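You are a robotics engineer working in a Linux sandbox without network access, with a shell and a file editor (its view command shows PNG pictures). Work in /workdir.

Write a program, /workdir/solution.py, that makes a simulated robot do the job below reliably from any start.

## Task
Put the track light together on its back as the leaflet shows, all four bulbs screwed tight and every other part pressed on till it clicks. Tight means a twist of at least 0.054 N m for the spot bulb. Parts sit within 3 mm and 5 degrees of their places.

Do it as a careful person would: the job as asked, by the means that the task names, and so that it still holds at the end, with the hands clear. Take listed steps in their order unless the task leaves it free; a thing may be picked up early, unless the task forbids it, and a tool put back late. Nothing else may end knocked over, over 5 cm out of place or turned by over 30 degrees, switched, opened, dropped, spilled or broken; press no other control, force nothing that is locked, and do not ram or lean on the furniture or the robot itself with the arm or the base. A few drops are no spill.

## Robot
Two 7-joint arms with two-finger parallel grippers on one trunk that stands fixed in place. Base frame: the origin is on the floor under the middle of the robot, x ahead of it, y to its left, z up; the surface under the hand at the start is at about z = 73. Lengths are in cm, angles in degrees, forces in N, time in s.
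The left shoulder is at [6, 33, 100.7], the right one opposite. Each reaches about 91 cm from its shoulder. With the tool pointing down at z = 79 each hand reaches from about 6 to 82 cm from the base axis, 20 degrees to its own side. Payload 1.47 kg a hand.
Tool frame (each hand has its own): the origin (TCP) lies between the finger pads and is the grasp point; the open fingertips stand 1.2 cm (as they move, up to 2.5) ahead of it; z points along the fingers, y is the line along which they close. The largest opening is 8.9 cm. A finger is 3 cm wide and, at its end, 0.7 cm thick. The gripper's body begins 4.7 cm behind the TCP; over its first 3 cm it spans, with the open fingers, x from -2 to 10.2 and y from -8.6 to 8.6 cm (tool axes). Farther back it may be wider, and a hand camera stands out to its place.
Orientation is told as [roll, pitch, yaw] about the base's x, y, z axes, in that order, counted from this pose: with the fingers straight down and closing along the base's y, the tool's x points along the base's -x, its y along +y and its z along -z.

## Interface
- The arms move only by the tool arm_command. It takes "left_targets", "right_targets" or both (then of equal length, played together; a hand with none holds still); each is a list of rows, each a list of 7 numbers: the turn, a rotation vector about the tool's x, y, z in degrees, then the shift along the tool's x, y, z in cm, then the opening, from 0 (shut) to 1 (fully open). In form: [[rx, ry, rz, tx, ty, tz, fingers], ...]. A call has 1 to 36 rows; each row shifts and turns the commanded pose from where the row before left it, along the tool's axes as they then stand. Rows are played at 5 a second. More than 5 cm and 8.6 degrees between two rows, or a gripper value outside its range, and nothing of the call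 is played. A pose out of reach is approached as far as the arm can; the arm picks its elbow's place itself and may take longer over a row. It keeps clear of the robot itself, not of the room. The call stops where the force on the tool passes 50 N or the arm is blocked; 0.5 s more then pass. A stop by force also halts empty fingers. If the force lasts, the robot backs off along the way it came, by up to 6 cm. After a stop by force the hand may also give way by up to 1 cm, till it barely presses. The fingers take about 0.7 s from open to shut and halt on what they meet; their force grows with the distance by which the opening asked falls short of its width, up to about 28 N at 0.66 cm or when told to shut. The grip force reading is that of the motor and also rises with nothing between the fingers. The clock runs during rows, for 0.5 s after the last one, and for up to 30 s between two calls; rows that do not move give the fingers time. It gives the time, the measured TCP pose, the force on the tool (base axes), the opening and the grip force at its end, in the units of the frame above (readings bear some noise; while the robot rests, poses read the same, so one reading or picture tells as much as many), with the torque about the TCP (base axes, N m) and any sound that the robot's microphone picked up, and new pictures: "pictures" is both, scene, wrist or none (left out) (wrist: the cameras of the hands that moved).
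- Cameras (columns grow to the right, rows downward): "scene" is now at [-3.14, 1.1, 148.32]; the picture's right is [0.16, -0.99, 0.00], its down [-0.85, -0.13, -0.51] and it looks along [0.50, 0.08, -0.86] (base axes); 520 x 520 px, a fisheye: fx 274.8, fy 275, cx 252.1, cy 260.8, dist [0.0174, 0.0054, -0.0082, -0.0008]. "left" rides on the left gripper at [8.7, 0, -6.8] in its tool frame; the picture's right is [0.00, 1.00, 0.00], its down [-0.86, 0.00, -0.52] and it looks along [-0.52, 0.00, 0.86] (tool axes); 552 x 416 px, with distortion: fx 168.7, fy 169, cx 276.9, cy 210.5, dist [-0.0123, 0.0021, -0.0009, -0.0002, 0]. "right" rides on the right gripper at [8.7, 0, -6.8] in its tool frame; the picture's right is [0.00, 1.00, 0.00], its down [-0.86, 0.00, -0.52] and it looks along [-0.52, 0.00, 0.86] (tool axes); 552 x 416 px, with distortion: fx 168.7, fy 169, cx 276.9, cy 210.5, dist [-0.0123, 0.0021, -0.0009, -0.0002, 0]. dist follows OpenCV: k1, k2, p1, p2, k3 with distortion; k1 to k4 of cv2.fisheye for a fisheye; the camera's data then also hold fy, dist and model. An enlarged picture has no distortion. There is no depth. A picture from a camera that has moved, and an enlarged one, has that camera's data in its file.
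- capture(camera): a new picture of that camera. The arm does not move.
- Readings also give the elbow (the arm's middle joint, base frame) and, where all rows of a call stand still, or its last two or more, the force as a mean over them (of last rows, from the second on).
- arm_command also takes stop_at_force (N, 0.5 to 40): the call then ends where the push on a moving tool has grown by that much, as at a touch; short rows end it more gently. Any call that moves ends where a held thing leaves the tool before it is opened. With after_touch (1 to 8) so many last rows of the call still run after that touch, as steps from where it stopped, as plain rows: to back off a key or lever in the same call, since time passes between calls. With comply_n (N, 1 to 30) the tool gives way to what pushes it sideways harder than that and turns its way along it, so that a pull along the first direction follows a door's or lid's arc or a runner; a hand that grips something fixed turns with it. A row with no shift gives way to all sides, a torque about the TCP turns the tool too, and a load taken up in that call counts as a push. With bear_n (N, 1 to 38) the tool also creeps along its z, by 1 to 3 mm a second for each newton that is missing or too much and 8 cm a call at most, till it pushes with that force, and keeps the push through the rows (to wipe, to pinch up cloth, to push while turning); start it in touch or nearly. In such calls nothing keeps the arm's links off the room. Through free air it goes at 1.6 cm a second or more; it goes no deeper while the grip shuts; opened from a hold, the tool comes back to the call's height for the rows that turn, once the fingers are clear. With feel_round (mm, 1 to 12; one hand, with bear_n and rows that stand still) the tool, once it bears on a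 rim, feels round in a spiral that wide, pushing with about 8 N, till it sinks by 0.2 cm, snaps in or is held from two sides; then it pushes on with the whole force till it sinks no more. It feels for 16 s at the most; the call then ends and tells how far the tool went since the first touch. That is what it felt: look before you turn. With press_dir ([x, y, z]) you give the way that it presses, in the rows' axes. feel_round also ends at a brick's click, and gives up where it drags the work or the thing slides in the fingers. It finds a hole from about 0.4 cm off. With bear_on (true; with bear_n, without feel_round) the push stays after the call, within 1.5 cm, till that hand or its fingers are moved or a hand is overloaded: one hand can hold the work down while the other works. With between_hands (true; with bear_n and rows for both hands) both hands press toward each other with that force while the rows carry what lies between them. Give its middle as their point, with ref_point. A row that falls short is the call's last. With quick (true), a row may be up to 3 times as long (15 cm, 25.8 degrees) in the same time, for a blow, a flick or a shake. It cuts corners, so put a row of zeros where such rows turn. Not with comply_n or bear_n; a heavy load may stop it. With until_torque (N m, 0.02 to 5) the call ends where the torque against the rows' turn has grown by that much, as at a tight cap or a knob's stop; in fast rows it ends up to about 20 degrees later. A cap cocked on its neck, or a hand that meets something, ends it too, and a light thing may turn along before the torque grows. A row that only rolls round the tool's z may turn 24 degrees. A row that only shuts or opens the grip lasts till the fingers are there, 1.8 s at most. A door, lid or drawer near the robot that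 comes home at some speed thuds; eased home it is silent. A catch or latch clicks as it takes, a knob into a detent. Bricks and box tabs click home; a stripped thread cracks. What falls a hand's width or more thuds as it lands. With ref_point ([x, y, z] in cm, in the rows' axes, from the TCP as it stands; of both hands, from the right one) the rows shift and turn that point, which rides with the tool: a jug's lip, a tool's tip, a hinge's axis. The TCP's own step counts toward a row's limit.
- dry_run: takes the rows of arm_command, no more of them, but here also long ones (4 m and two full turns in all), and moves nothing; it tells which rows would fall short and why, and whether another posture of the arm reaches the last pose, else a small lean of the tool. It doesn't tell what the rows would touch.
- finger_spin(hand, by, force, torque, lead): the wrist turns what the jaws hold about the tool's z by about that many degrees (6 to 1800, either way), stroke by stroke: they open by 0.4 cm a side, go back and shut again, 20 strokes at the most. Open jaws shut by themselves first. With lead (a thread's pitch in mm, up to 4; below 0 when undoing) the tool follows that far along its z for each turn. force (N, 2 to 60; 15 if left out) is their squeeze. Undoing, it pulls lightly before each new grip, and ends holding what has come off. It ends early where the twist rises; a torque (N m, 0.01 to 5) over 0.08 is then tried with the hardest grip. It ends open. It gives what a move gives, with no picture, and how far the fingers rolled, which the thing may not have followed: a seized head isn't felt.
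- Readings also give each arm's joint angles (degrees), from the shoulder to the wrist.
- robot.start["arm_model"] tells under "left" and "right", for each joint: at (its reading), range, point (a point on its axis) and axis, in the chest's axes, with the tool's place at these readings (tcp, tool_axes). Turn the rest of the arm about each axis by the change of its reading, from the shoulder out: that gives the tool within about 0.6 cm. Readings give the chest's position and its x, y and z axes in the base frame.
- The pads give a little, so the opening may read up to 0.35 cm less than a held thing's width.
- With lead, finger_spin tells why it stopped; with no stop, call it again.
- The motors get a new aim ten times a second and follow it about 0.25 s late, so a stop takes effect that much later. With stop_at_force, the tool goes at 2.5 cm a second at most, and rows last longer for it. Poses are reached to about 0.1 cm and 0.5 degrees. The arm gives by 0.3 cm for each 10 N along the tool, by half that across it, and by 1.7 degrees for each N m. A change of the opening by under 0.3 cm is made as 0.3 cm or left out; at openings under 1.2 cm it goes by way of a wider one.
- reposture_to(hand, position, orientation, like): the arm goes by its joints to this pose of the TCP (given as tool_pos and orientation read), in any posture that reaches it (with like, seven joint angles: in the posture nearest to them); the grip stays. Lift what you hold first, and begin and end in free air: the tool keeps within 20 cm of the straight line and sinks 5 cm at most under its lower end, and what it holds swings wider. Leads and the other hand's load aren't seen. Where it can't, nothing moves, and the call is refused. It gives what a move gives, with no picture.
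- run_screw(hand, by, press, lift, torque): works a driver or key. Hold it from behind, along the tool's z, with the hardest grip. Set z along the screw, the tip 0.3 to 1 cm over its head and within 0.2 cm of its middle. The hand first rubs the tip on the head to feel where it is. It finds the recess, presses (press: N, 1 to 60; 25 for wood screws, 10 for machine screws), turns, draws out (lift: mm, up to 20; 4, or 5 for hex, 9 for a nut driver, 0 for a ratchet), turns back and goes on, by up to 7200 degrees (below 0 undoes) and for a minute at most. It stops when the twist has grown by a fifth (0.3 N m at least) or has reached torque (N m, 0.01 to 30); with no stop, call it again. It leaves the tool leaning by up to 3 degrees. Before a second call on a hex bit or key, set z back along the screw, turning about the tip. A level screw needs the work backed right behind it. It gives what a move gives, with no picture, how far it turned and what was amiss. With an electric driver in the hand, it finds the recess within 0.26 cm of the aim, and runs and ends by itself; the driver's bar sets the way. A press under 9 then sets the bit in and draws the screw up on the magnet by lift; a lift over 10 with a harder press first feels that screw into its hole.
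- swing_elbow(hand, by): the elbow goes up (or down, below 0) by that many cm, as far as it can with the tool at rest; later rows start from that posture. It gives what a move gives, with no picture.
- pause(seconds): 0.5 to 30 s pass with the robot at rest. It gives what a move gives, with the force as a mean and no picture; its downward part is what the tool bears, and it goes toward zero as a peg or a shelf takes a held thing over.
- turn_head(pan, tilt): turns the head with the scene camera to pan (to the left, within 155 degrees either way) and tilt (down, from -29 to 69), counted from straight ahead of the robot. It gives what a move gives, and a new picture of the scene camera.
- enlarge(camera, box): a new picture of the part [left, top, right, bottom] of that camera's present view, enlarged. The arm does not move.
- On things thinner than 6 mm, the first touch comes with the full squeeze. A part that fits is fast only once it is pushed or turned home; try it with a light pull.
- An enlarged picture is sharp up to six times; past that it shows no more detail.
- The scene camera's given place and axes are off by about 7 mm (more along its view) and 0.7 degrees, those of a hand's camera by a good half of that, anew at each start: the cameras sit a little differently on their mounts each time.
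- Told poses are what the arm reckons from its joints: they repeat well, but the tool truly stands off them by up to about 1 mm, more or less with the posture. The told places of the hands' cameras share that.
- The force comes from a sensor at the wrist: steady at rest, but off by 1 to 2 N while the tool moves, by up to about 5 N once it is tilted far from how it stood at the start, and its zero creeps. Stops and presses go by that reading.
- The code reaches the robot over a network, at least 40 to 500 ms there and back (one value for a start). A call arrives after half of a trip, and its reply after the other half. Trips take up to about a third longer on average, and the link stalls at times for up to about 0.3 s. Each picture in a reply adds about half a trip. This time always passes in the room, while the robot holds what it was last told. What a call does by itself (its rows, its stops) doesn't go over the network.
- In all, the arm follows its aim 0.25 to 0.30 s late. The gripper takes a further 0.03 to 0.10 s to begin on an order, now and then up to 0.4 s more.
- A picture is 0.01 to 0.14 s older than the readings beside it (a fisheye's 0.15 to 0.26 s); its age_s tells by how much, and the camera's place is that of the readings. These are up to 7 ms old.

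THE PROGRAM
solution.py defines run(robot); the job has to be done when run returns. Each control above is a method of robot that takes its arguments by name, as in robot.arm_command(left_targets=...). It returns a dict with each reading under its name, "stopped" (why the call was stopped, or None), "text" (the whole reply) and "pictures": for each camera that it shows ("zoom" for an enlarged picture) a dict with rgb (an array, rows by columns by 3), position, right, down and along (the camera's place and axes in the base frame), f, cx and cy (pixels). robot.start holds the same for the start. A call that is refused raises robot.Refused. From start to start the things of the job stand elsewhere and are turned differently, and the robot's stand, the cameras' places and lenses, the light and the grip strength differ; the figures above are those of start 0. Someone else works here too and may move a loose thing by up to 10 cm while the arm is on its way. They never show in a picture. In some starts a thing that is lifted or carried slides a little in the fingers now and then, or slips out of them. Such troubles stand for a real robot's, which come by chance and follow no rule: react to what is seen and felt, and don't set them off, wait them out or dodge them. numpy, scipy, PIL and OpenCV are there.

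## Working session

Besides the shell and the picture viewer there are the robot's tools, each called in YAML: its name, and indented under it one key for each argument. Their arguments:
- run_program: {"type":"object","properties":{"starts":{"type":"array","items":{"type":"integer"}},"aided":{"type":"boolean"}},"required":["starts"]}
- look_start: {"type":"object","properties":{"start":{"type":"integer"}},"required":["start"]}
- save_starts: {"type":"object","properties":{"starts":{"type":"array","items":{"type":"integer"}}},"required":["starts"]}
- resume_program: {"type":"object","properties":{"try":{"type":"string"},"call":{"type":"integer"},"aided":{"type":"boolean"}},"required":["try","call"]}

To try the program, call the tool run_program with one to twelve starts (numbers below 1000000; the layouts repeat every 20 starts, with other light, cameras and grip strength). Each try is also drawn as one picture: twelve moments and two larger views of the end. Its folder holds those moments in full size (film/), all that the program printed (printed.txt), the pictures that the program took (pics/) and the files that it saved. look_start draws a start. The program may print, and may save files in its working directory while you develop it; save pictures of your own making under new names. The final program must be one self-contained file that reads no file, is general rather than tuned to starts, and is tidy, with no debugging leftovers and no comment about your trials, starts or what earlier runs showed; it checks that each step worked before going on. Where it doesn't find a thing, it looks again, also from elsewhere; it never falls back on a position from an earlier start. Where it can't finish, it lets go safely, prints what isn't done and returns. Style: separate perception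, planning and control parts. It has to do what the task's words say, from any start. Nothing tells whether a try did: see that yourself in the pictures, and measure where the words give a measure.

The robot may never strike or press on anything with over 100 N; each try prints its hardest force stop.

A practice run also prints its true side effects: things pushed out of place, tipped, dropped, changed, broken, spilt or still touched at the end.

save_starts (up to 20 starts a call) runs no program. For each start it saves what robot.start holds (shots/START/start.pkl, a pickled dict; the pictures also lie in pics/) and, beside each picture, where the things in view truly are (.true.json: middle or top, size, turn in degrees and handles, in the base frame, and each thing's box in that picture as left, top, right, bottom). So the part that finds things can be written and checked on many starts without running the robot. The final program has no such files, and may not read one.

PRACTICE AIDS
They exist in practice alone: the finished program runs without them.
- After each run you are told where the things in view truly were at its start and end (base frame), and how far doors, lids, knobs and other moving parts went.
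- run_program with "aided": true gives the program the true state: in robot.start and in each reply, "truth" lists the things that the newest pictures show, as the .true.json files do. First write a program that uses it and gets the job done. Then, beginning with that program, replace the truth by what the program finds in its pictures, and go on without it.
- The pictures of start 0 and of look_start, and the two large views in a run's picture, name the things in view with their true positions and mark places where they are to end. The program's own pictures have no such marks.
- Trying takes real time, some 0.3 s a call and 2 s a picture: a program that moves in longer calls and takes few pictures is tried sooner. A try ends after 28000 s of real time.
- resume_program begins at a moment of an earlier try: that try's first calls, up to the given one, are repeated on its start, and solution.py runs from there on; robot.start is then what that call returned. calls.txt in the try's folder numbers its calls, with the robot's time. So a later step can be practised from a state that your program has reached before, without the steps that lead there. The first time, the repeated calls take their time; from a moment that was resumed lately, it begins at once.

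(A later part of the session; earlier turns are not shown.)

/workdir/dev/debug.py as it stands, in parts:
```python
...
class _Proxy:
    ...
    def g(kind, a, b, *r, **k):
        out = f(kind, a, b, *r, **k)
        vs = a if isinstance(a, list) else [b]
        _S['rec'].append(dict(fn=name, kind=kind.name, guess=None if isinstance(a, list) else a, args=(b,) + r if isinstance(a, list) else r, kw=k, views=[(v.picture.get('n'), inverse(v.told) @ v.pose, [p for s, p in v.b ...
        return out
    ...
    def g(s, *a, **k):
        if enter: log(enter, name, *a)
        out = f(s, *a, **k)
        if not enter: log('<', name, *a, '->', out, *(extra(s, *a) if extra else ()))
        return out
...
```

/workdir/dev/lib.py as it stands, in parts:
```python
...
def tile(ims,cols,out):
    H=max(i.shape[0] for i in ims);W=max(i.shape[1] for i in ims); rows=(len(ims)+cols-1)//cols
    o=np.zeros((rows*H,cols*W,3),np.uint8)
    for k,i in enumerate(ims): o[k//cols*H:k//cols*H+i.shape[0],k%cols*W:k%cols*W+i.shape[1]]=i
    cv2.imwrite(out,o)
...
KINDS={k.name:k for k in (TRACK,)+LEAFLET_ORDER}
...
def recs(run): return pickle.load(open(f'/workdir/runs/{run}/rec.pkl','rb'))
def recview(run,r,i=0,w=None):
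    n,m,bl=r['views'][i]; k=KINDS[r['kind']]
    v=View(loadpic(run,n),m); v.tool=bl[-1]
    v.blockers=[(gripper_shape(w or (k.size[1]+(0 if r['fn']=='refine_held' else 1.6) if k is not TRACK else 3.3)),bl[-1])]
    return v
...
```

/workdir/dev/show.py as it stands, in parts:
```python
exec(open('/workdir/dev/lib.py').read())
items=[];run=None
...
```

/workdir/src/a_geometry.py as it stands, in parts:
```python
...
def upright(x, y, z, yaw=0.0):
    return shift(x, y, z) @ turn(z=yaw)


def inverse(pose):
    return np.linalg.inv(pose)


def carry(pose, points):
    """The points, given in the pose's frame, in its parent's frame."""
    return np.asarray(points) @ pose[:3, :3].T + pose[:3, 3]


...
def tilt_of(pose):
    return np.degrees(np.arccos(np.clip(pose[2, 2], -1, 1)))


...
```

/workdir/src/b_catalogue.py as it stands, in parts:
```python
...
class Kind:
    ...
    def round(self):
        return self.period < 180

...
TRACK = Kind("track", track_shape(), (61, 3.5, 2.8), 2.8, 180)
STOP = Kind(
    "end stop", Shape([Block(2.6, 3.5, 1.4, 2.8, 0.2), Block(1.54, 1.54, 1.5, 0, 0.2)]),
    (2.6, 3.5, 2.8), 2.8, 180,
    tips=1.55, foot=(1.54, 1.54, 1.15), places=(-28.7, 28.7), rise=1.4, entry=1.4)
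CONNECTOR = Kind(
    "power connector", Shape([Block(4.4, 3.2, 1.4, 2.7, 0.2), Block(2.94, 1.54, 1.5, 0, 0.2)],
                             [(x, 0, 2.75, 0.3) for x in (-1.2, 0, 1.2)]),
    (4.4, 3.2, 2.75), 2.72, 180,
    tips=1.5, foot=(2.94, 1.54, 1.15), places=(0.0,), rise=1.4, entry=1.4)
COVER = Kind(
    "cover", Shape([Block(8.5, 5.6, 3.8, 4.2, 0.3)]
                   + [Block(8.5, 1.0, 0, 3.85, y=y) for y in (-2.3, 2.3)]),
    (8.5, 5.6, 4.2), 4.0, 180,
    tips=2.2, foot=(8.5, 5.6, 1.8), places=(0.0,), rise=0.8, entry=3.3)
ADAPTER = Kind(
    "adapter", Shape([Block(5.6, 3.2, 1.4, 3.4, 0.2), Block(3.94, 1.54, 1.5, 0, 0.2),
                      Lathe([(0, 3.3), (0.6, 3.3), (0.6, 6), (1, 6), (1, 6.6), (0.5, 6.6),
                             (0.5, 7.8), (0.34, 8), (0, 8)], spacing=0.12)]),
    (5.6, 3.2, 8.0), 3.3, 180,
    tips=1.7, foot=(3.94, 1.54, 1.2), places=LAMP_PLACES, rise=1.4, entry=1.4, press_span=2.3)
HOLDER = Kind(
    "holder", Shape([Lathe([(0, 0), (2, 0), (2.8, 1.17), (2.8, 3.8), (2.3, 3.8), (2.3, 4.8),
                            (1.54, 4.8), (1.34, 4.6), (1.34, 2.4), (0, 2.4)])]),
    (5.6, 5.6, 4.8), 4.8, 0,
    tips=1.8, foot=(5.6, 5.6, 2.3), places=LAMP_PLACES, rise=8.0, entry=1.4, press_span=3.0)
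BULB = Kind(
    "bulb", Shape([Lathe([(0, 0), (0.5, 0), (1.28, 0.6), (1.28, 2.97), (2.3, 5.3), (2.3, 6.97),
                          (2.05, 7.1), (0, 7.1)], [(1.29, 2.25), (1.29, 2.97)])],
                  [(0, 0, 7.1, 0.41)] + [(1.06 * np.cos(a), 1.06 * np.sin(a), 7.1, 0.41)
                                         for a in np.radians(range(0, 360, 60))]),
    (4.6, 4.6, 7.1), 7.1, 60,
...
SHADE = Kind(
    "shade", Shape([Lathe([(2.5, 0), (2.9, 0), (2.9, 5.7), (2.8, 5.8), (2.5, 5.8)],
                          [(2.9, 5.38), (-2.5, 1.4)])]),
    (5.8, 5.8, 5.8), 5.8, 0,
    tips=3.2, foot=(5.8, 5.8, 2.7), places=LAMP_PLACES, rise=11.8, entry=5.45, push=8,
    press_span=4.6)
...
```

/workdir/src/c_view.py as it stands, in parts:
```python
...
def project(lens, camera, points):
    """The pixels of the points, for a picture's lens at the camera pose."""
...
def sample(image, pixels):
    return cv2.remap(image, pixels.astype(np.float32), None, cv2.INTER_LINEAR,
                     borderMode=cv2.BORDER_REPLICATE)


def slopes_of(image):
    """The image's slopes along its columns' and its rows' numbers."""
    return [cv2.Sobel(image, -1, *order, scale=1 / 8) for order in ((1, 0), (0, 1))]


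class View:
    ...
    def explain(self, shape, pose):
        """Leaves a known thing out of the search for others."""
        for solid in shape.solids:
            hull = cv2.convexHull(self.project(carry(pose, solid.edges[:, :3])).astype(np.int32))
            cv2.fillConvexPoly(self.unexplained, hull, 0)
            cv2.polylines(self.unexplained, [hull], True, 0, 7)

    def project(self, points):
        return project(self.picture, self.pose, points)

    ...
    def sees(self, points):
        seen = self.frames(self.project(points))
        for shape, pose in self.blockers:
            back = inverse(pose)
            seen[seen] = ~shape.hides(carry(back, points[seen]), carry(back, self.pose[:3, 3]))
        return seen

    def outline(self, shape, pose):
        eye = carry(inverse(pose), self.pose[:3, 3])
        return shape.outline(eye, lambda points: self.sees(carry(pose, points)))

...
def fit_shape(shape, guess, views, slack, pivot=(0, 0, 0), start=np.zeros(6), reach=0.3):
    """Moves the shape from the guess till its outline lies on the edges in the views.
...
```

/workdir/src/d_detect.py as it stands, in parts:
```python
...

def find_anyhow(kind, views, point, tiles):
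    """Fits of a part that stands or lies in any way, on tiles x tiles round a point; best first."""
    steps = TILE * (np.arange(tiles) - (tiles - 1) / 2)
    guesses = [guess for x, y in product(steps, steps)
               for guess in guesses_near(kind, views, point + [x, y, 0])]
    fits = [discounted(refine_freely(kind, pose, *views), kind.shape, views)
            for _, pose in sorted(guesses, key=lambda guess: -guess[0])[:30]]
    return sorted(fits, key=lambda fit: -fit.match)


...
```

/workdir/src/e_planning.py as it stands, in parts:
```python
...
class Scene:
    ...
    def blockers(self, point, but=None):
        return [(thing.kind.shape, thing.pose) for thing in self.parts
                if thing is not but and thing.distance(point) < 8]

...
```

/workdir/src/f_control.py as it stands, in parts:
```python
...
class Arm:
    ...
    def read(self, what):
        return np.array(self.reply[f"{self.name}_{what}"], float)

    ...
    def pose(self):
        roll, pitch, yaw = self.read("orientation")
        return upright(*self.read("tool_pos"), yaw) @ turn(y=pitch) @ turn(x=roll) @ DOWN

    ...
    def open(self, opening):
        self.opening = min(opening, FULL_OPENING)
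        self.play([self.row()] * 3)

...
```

View /tmp/m.png

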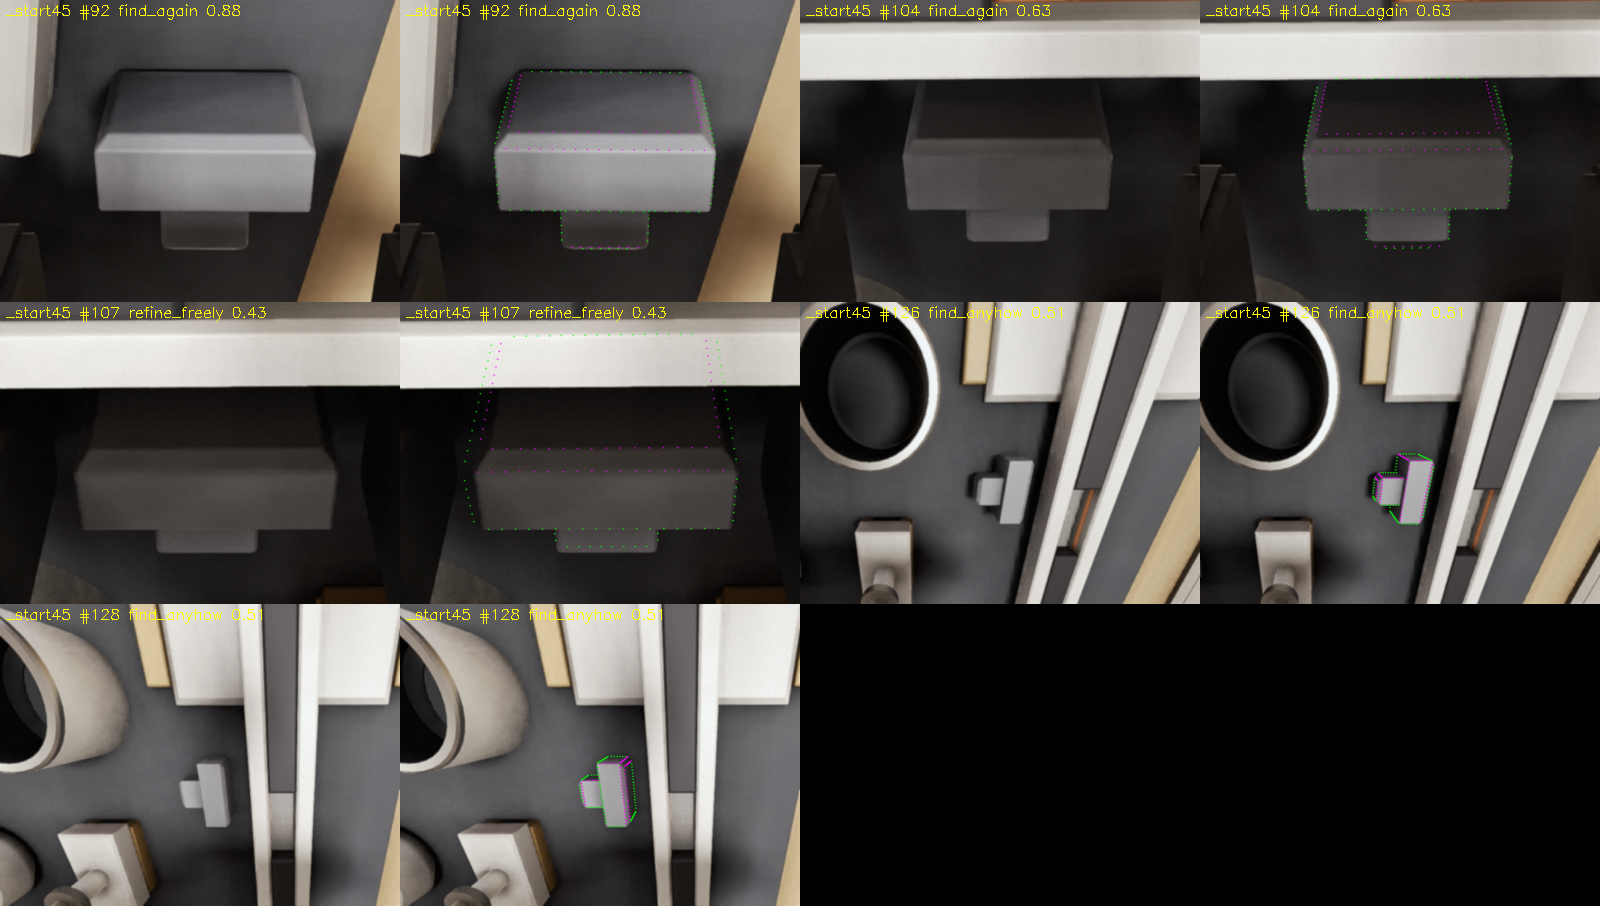

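```bash
cd /workdir && for s in 24 9; do echo == $s; grep -v '   \. ' runs/027_start$s/log.txt | grep -A7 'search bulb' | cut -c1-200; grep -E 'find_anyhow bulb .*\] 1 ->' runs/027_start$s/log.txt | cut -c1-110; done; cat > /tmp/s.py <<'E'
exec(open('dev/lib.py').read())
ims=[]
for run in ('027_start24','027_start9'):
    rs=[r for r in recs(run) if r['fn']=='find_anyhow' and r['kind']=='bulb']
    far=rs[0]; cl=[r for r in rs if r['args'][1]==1]
    for r in [far]+cl[:1]:
        for i in (0,1):
            v=recview(run,r,i); im=cv2.resize(v.picture['rgb'][:,:,::-1],(420,316)); cv2.putText(im,f'{run} {r["views"][i][0]}',(5,15),0,.5,(0,255,255)); ims.append(im)
tile(ims,4,'/tmp/m.png')
E
python3 /tmp/s.py
```

```text
== 24
 688.1 #374 >>> search bulb
 694.4 #378    find_anyhow bulb [45.59 -22.72 74.80] 3 -> (([49.50 -22.80 78.31] [1.00 0.03 0.02] 0.57) ([49.50 -22.80 78.31] [1.00 0.03 0.02] 0.54) ([49.63 -22.84 78.05] [1.00 0.04 0.07] 0.42) ([49.7
 724.5 #382    find_anyhow bulb [49.50 -22.80 74.80] 1 -> (([49.84 -22.82 78.03] [0.96 -0.02 -0.28] 0.27) ([49.90 -23.21 77.31] [0.99 0.04 0.10] 0.27) ([49.81 -23.03 77.31] [1.00 0.06 0.03] 0.27) ([49
 736.8 #386    find_anyhow bulb [45.59 -22.72 73.00] 3 -> (([49.58 -22.97 76.70] [0.98 0.02 -0.22] 0.35) ([49.56 -23.34 76.14] [0.94 -0.09 -0.32] 0.33) ([49.54 -23.05 76.03] [0.93 0.02 -0.36] 0.30) ([
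 763.3 #390    find_anyhow bulb [47.47 -16.60 74.80] 3 -> (([49.55 -22.63 78.59] [0.96 -0.10 -0.27] 0.40) ([49.55 -22.63 78.64] [0.96 -0.08 -0.28] 0.38) ([49.48 -22.83 78.19] [0.92 -0.16 -0.35] 0.38) 
 792.6 #394    find_anyhow bulb [47.47 -16.60 73.00] 3 -> (([47.84 -22.87 75.94] [-0.91 -0.13 -0.39] 0.31) ([49.44 -23.66 76.50] [0.94 -0.16 -0.29] 0.30) ([49.61 -23.14 77.35] [1.00 0.02 -0.03] 0.28) 
 816.1 #398    find_anyhow bulb [49.61 -23.14 73.00] 1 -> (([47.55 -23.22 76.27] [-0.91 0.14 -0.40] 0.24) ([49.99 -23.42 75.70] [0.99 -0.02 -0.10] 0.22) ([47.81 -22.84 76.03] [-0.95 -0.05 -0.30] 0.21)
 826.2 #402    find_anyhow bulb [47.47 -34.53 74.80] 3 -> (([48.06 -24.04 78.21] [-0.85 0.30 -0.42] 0.21) ([46.44 -24.59 76.40] [0.02 0.99 0.12] 0.19) ([48.10 -24.03 78.19] [-0.79 0.48 -0.38] 0.19) ([
 724.5 #382    find_anyhow bulb [49.50 -22.80 74.80] 1 -> (([49.84 -22.82 78.03] [0.96 -0.02 -0.28] 0.27) ([49
 816.1 #398    find_anyhow bulb [49.61 -23.14 73.00] 1 -> (([47.55 -23.22 76.27] [-0.91 0.14 -0.40] 0.24) ([49
 968.3 #426    find_anyhow bulb [79.49 -8.53 74.80] 1 -> (([81.42 -10.40 77.20] [0.95 -0.32 0.04] 0.17) ([80.4
1180.4 #454    find_anyhow bulb [62.61 4.43 74.80] 1 -> (([62.37 4.65 77.07] [-1.00 0.00 -0.07] 0.23) ([61.06 
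1219.0 #462    find_anyhow bulb [79.62 -1.42 74.80] 1 -> (([79.63 -1.58 76.84] [0.04 0.99 0.14] 0.20) ([82.75 
1257.5 #470    find_anyhow bulb [79.81 -1.68 73.00] 1 -> (([78.87 0.10 75.63] [0.82 -0.14 0.55] 0.20) ([80.95 
1432.7 #499    find_anyhow bulb [44.54 48.22 74.80] 1 -> (([42.11 48.75 77.93] [-0.42 0.85 -0.31] 0.18) ([41.5
== 9
 951.9 #449 >>> search bulb
 959.8 #453    find_anyhow bulb [45.50 26.34 74.76] 3 -> (([45.28 35.27 78.31] [0.03 0.06 -1.00] 0.57) ([45.63 24.19 77.66] [0.06 0.98 0.21] 0.48) ([45.36 24.18 77.71] [0.07 0.98 0.20] 0.47) ([45.30 2
 994.4 #457    find_anyhow bulb [45.63 24.19 74.76] 1 -> (([45.67 24.30 78.00] [0.18 0.95 -0.26] 0.23) ([45.49 24.45 77.91] [0.04 0.97 -0.24] 0.23) ([45.37 24.42 77.95] [-0.03 0.98 -0.20] 0.22) ([45.7
1007.1 #461    find_anyhow bulb [45.50 26.34 73.00] 3 -> (([44.73 24.66 75.66] [0.14 0.83 0.54] 0.27) ([45.53 24.15 76.67] [0.04 0.93 -0.36] 0.25) ([34.70 27.05 76.60] [-0.09 -0.03 -1.00] 0.25) ([35.4
1040.5 #465    find_anyhow bulb [47.28 19.40 74.76] 3 -> (([45.57 24.12 78.46] [0.07 0.98 0.20] 0.53) ([45.56 24.13 78.44] [0.07 0.98 0.20] 0.51) ([45.51 24.24 78.28] [0.09 0.97 0.24] 0.48) ([45.61 24
1074.0 #469    find_anyhow bulb [47.28 19.40 73.00] 3 -> (([44.87 25.88 75.05] [0.09 0.99 0.10] 0.33) ([44.90 25.37 76.20] [0.15 0.75 0.64] 0.29) ([44.81 25.34 76.27] [0.20 0.75 0.63] 0.29) ([44.96 24
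1105.0 #473    find_anyhow bulb [47.28 37.35 74.76] 3 -> (([41.01 46.77 77.76] [-0.80 0.08 0.60] 0.25) ([45.54 26.96 79.00] [-0.00 -0.03 -1.00] 0.19) ([43.84 27.41 78.37] [0.78 -0.56 -0.28] 0.18) ([44
1134.4 #477    find_anyhow bulb [47.28 37.35 73.00] 3 -> (([44.95 27.80 76.62] [-0.01 -0.06 -1.00] 0.21) ([52.65 35.21 75.67] [0.04 0.94 -0.35] 0.20) ([45.62 26.77 76.28] [-0.01 -0.04 1.00] 0.19) ([52
 994.4 #457    find_anyhow bulb [45.63 24.19 74.76] 1 -> (([45.67 24.30 78.00] [0.18 0.95 -0.26] 0.23) ([45.49
1220.1 #489    find_anyhow bulb [54.64 48.24 74.76] 1 -> (([51.45 49.49 76.87] [-0.00 -0.99 -0.11] 0.21) ([56.
1609.5 #558    find_anyhow bulb [45.35 -31.80 74.76] 1 -> (([45.60 -31.60 77.84] [-0.06 -0.12 -0.99] 0.16) ([4
```

View /tmp/m.png

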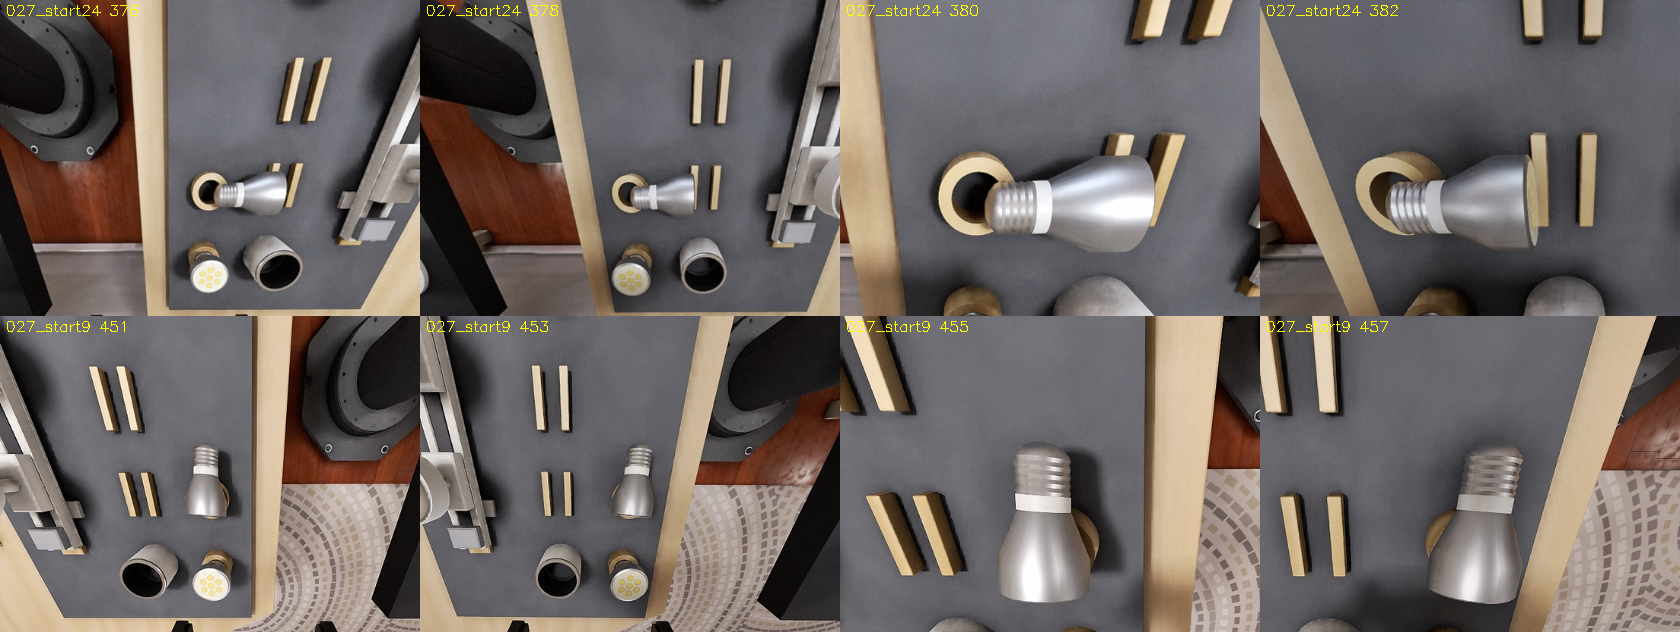

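```bash
cd /workdir && cp -r src dev/bak/src_027
cat >> dev/lib.py <<'E'
LAY=[(BULB,45.5,y) for y in (35.2,26.2,-22.8,-31.8)]+[(HOLDER,45.5,y) for y in (16.9,7.5,-4.1,-13.5)]+[(SHADE,54.5,y) for y in (35.2,7.2,-3.8,-31.8)]+[(ADAPTER,54.5,y) for y in (25.7,16.7,-13.3,-22.3)]+[(CONNECTOR,63,39.2),(STOP,70.8,39.2),(STOP,70.8,-35.8),(COVER,63.5,-36.6)]
def kind_at(p):
    x,y,z=p[:3,3]
    if abs(x-66)<.6 and abs(y-1.7)<.5 and z<75.1: return TRACK
    if abs(x-66)<.6 and z>75.2:
        if z>86: return SHADE
        if z>84: return BULB
        if z>82: return HOLDER
        if z<75.8: return COVER
        return STOP if abs(y-1.7)>27 else CONNECTOR if abs(y-1.7)<1 else ADAPTER
    for k,a,b in LAY:
        if np.hypot(x-a,y-b)<.7: return k
TRACKPOSE=upright(65.95,1.72,74.7,90)
def fullview(run,r,i=0,track=True,w=None):
    v=recview(run,r,i,w); bl=r['views'][i][2][:-1]
    v.blockers=[(kind_at(p).shape,p) for p in bl if kind_at(p) not in (None,TRACK)]+[(TRACK.shape,TRACKPOSE)]*track+v.blockers
    return v
E
cat > /tmp/s.py <<'E'
exec(open('dev/lib.py').read())
T=[];G=[];H=[]
for run in sorted(glob.glob('runs/02[5-7]_start*')):
    run=run[5:]; rs=recs(run)
    for j,r in enumerate(rs):
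        k=KINDS[r['kind']]
        if r['fn']=='find_again' and tilt_of(r['guess'])>6 and r['out'][0][1]>.45: H.append((run,j))
        if r['fn']!='find_anyhow' or r['args'][1]!=1 or not r['out']: continue
        mid=carry(r['out'][0][0],k.middle)
        conf=[q for q in rs if q['fn']=='find_again' and q['kind']==r['kind'] and q['out'][0][1]>.58 and q['views'][0][0]>r['views'][0][0]]
        d=[np.linalg.norm(carry(q['out'][0][0],k.middle)-mid) for q in conf]
        if d and min(d)<.5: T.append((run,j))
        elif not d or min(d)>4.5: G.append((run,j))
print(len(T),len(G),len(H))
pickle.dump((T,G,H),open('dev/bench.pkl','wb'))
print('T',sorted(round(recs(a)[j]['out'][0][1],2) for a,j in T))
for a,j in sorted(G,key=lambda g:-recs(g[0])[g[1]]['out'][0][1])[:22]:
    r=recs(a)[j]; print(a,j,r['kind'],r['views'][0][0],carry(r['out'][0][0],KINDS[r['kind']].middle).round(1),round(r['out'][0][1],2))
E
python3 /tmp/s.py | sed 's/np.float64//g'
```

```text
43 167 53
T [(0.51), (0.51), (0.52), (0.56), (0.58), (0.59), (0.6), (0.6), (0.61), (0.62), (0.62), (0.62), (0.63), (0.64), (0.65), (0.65), (0.66), (0.66), (0.66), (0.66), (0.66), (0.66), (0.67), (0.67), (0.68), (0.68), (0.69), (0.7), (0.7), (0.7), (0.7), (0.7), (0.71), (0.72), (0.73), (0.73), (0.74), (0.75), (0.76), (0.77), (0.77), (0.79), (0.82)]
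027_start45 85 end stop 234 [ 54.9 -21.2  76.5] 0.78
027_start45 218 end stop 768 [ 61.9 -39.9  76.4] 0.77
027_start45 107 end stop 325 [53.8 15.7 75.8] 0.73
027_start45 215 end stop 757 [ 62.  -40.5  76.2] 0.67
027_start45 201 end stop 702 [55.1 27.  76.1] 0.66
027_start45 211 end stop 742 [ 62.  -40.5  76.2] 0.65
027_start45 208 end stop 731 [ 62.  -40.5  76.3] 0.62
026_start0 85 end stop 225 [ 66.3 -28.2  75.7] 0.58
027_start45 214 end stop 753 [ 61.3 -39.6  76.1] 0.57
025_start22 75 cover 211 [80.2  8.3 78.2] 0.53
027_start45 166 end stop 559 [ 61.8 -41.   74.5] 0.52
027_start45 90 end stop 254 [ 61.6 -40.2  74.4] 0.52
027_start45 191 end stop 662 [65.8 31.4 76.5] 0.5
027_start45 115 end stop 357 [65.9 31.2 76.7] 0.5
027_start45 138 end stop 445 [61.6 -8.5 76. ] 0.5
027_start45 72 end stop 180 [81.  -2.6 74.5] 0.47
027_start45 146 end stop 477 [ 81.3 -16.   74.6] 0.45
027_start45 65 end stop 150 [ 80.6 -15.8  76. ] 0.45
027_start45 68 end stop 162 [ 79.8 -16.5  74.6] 0.45
027_start45 117 end stop 365 [62.6 40.9 74.8] 0.44
026_start0 90 end stop 245 [ 61.4 -40.9  74.4] 0.43
027_start45 194 end stop 674 [62.7 40.5 74.7] 0.43
```

```bash
cd /workdir && cat > dev/t_bench.py <<'E'
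exec(open('dev/lib.py').read())
from multiprocessing import Pool
T,G,H=pickle.load(open('dev/bench.pkl','rb'))
G=[g for g in G if recs(g[0])[g[1]]['out'][0][1]>.3 and not (g[0]=='027_start45' and g[1]==138)]
def regamma(v,g,gain):
    v.image=cv2.GaussianBlur(gain*255*(v.picture['rgb'].astype(np.float32)/255+.02)**g,(0,0),.7); v.slopes=slopes_of(v.image)
def one(a):
    run,j=a; r=recs(run)[j]; k=KINDS[r['kind']]; out=[]
    vs=[fullview(run,r,i) for i in range(len(r['views']))]
    for v in vs:
        for s,p in v.blockers[:-1]: v.explain(s,p)
    poses=[]
    for p,m in r['out']:
        if all(np.abs(p-q).max()>.3 for q in poses) and len(poses)<(3 if a in G else 1): poses.append(p)
    for g,gain in ((1,1),(.6,1.2),(1,2),(.6,2)):
        for v in vs: regamma(v,g,gain)
        rows=[]
        for p in poses:
            f=fit_shape(k.shape,p,vs,[.4,.4,.4,8,8,8 if k.period else 0],k.middle,reach=.25)
            seen=[];free=[]
            for v in vs:
                P,_,W=k.shape.outline(carry(inverse(f.pose),v.pose[:3,3])); P=carry(f.pose,P)
                s=v.sees(P); seen.append(W@s/W.sum()); free.append(W@(s*sample(v.unexplained,v.project(P)[None])[0])/W.sum())
            rows.append((f.match,f.match*max(seen),f.match*np.mean(seen),f.match*max(free),f.match*np.mean(free)))
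        out.append(np.max(rows,axis=0))
    return np.array(out)
with Pool(2) as P: t=np.array(P.map(one,T)); g=np.array(P.map(one,G))
pickle.dump((T,G,t,g),open('/tmp/b.pkl','wb'))
np.set_printoptions(precision=2)
for i,n in enumerate(('plain','gamma','gain2','gamma+gain2')):
    for j,m in enumerate(('raw','maxseen','meanseen','maxfree','meanfree')):
        print(n,m,'T',np.sort(t[:,i,j])[:6],'med %.2f'%np.median(t[:,i,j]),'G',np.sort(g[:,i,j])[::-1][:7])
E
time python3 dev/t_bench.py
```

```text
plain raw T [0.51 0.55 0.56 0.59 0.59 0.61] med 0.66 G [0.79 0.77 0.75 0.67 0.65 0.65 0.63]
plain maxseen T [0.51 0.55 0.56 0.56 0.57 0.59] med 0.66 G [0.53 0.48 0.46 0.45 0.45 0.45 0.44]
plain meanseen T [0.49 0.51 0.54 0.54 0.54 0.55] med 0.66 G [0.53 0.48 0.46 0.45 0.45 0.45 0.44]
plain maxfree T [0.37 0.39 0.44 0.48 0.49 0.49] med 0.65 G [0.53 0.48 0.46 0.45 0.45 0.45 0.44]
plain meanfree T [0.23 0.24 0.24 0.25 0.25 0.26] med 0.60 G [0.46 0.45 0.45 0.44 0.43 0.42 0.4 ]
gamma raw T [0.53 0.55 0.56 0.57 0.6  0.61] med 0.68 G [0.79 0.79 0.77 0.66 0.66 0.65 0.63]
gamma maxseen T [0.53 0.55 0.56 0.57 0.58 0.58] med 0.67 G [0.52 0.48 0.45 0.45 0.45 0.45 0.45]
gamma meanseen T [0.49 0.53 0.53 0.54 0.54 0.54] med 0.67 G [0.52 0.48 0.45 0.45 0.45 0.45 0.45]
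gamma maxfree T [0.37 0.39 0.45 0.49 0.49 0.49] med 0.65 G [0.52 0.48 0.45 0.45 0.45 0.45 0.45]
gamma meanfree T [0.23 0.24 0.24 0.25 0.25 0.26] med 0.61 G [0.45 0.45 0.45 0.45 0.42 0.42 0.4 ]
gain2 raw T [0.52 0.55 0.6  0.61 0.62 0.63] med 0.69 G [0.8  0.8  0.78 0.7  0.68 0.66 0.64]
gain2 maxseen T [0.52 0.55 0.57 0.58 0.6  0.62] med 0.68 G [0.54 0.5  0.47 0.47 0.47 0.46 0.46]
gain2 meanseen T [0.5  0.52 0.55 0.55 0.55 0.56] med 0.68 G [0.54 0.5  0.47 0.47 0.47 0.46 0.46]
gain2 maxfree T [0.38 0.4  0.45 0.5  0.5  0.5 ] med 0.68 G [0.54 0.5  0.47 0.47 0.47 0.46 0.46]
gain2 meanfree T [0.23 0.25 0.25 0.25 0.26 0.26] med 0.63 G [0.47 0.47 0.46 0.46 0.45 0.44 0.44]
gamma+gain2 raw T [0.52 0.55 0.56 0.6  0.61 0.63] med 0.69 G [0.81 0.8  0.78 0.69 0.67 0.66 0.64]
gamma+gain2 maxseen T [0.52 0.55 0.56 0.59 0.59 0.6 ] med 0.69 G [0.53 0.49 0.47 0.46 0.46 0.46 0.45]
gamma+gain2 meanseen T [0.5  0.52 0.54 0.55 0.55 0.55] med 0.68 G [0.53 0.49 0.47 0.46 0.46 0.46 0.45]
gamma+gain2 maxfree T [0.38 0.4  0.46 0.5  0.5  0.5 ] med 0.67 G [0.53 0.49 0.47 0.46 0.46 0.46 0.45]
gamma+gain2 meanfree T [0.23 0.25 0.25 0.25 0.26 0.27] med 0.63 G [0.47 0.46 0.46 0.46 0.44 0.44 0.42]
real	0m31.291s
user	0m57.534s
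sys	0m1.033s
```

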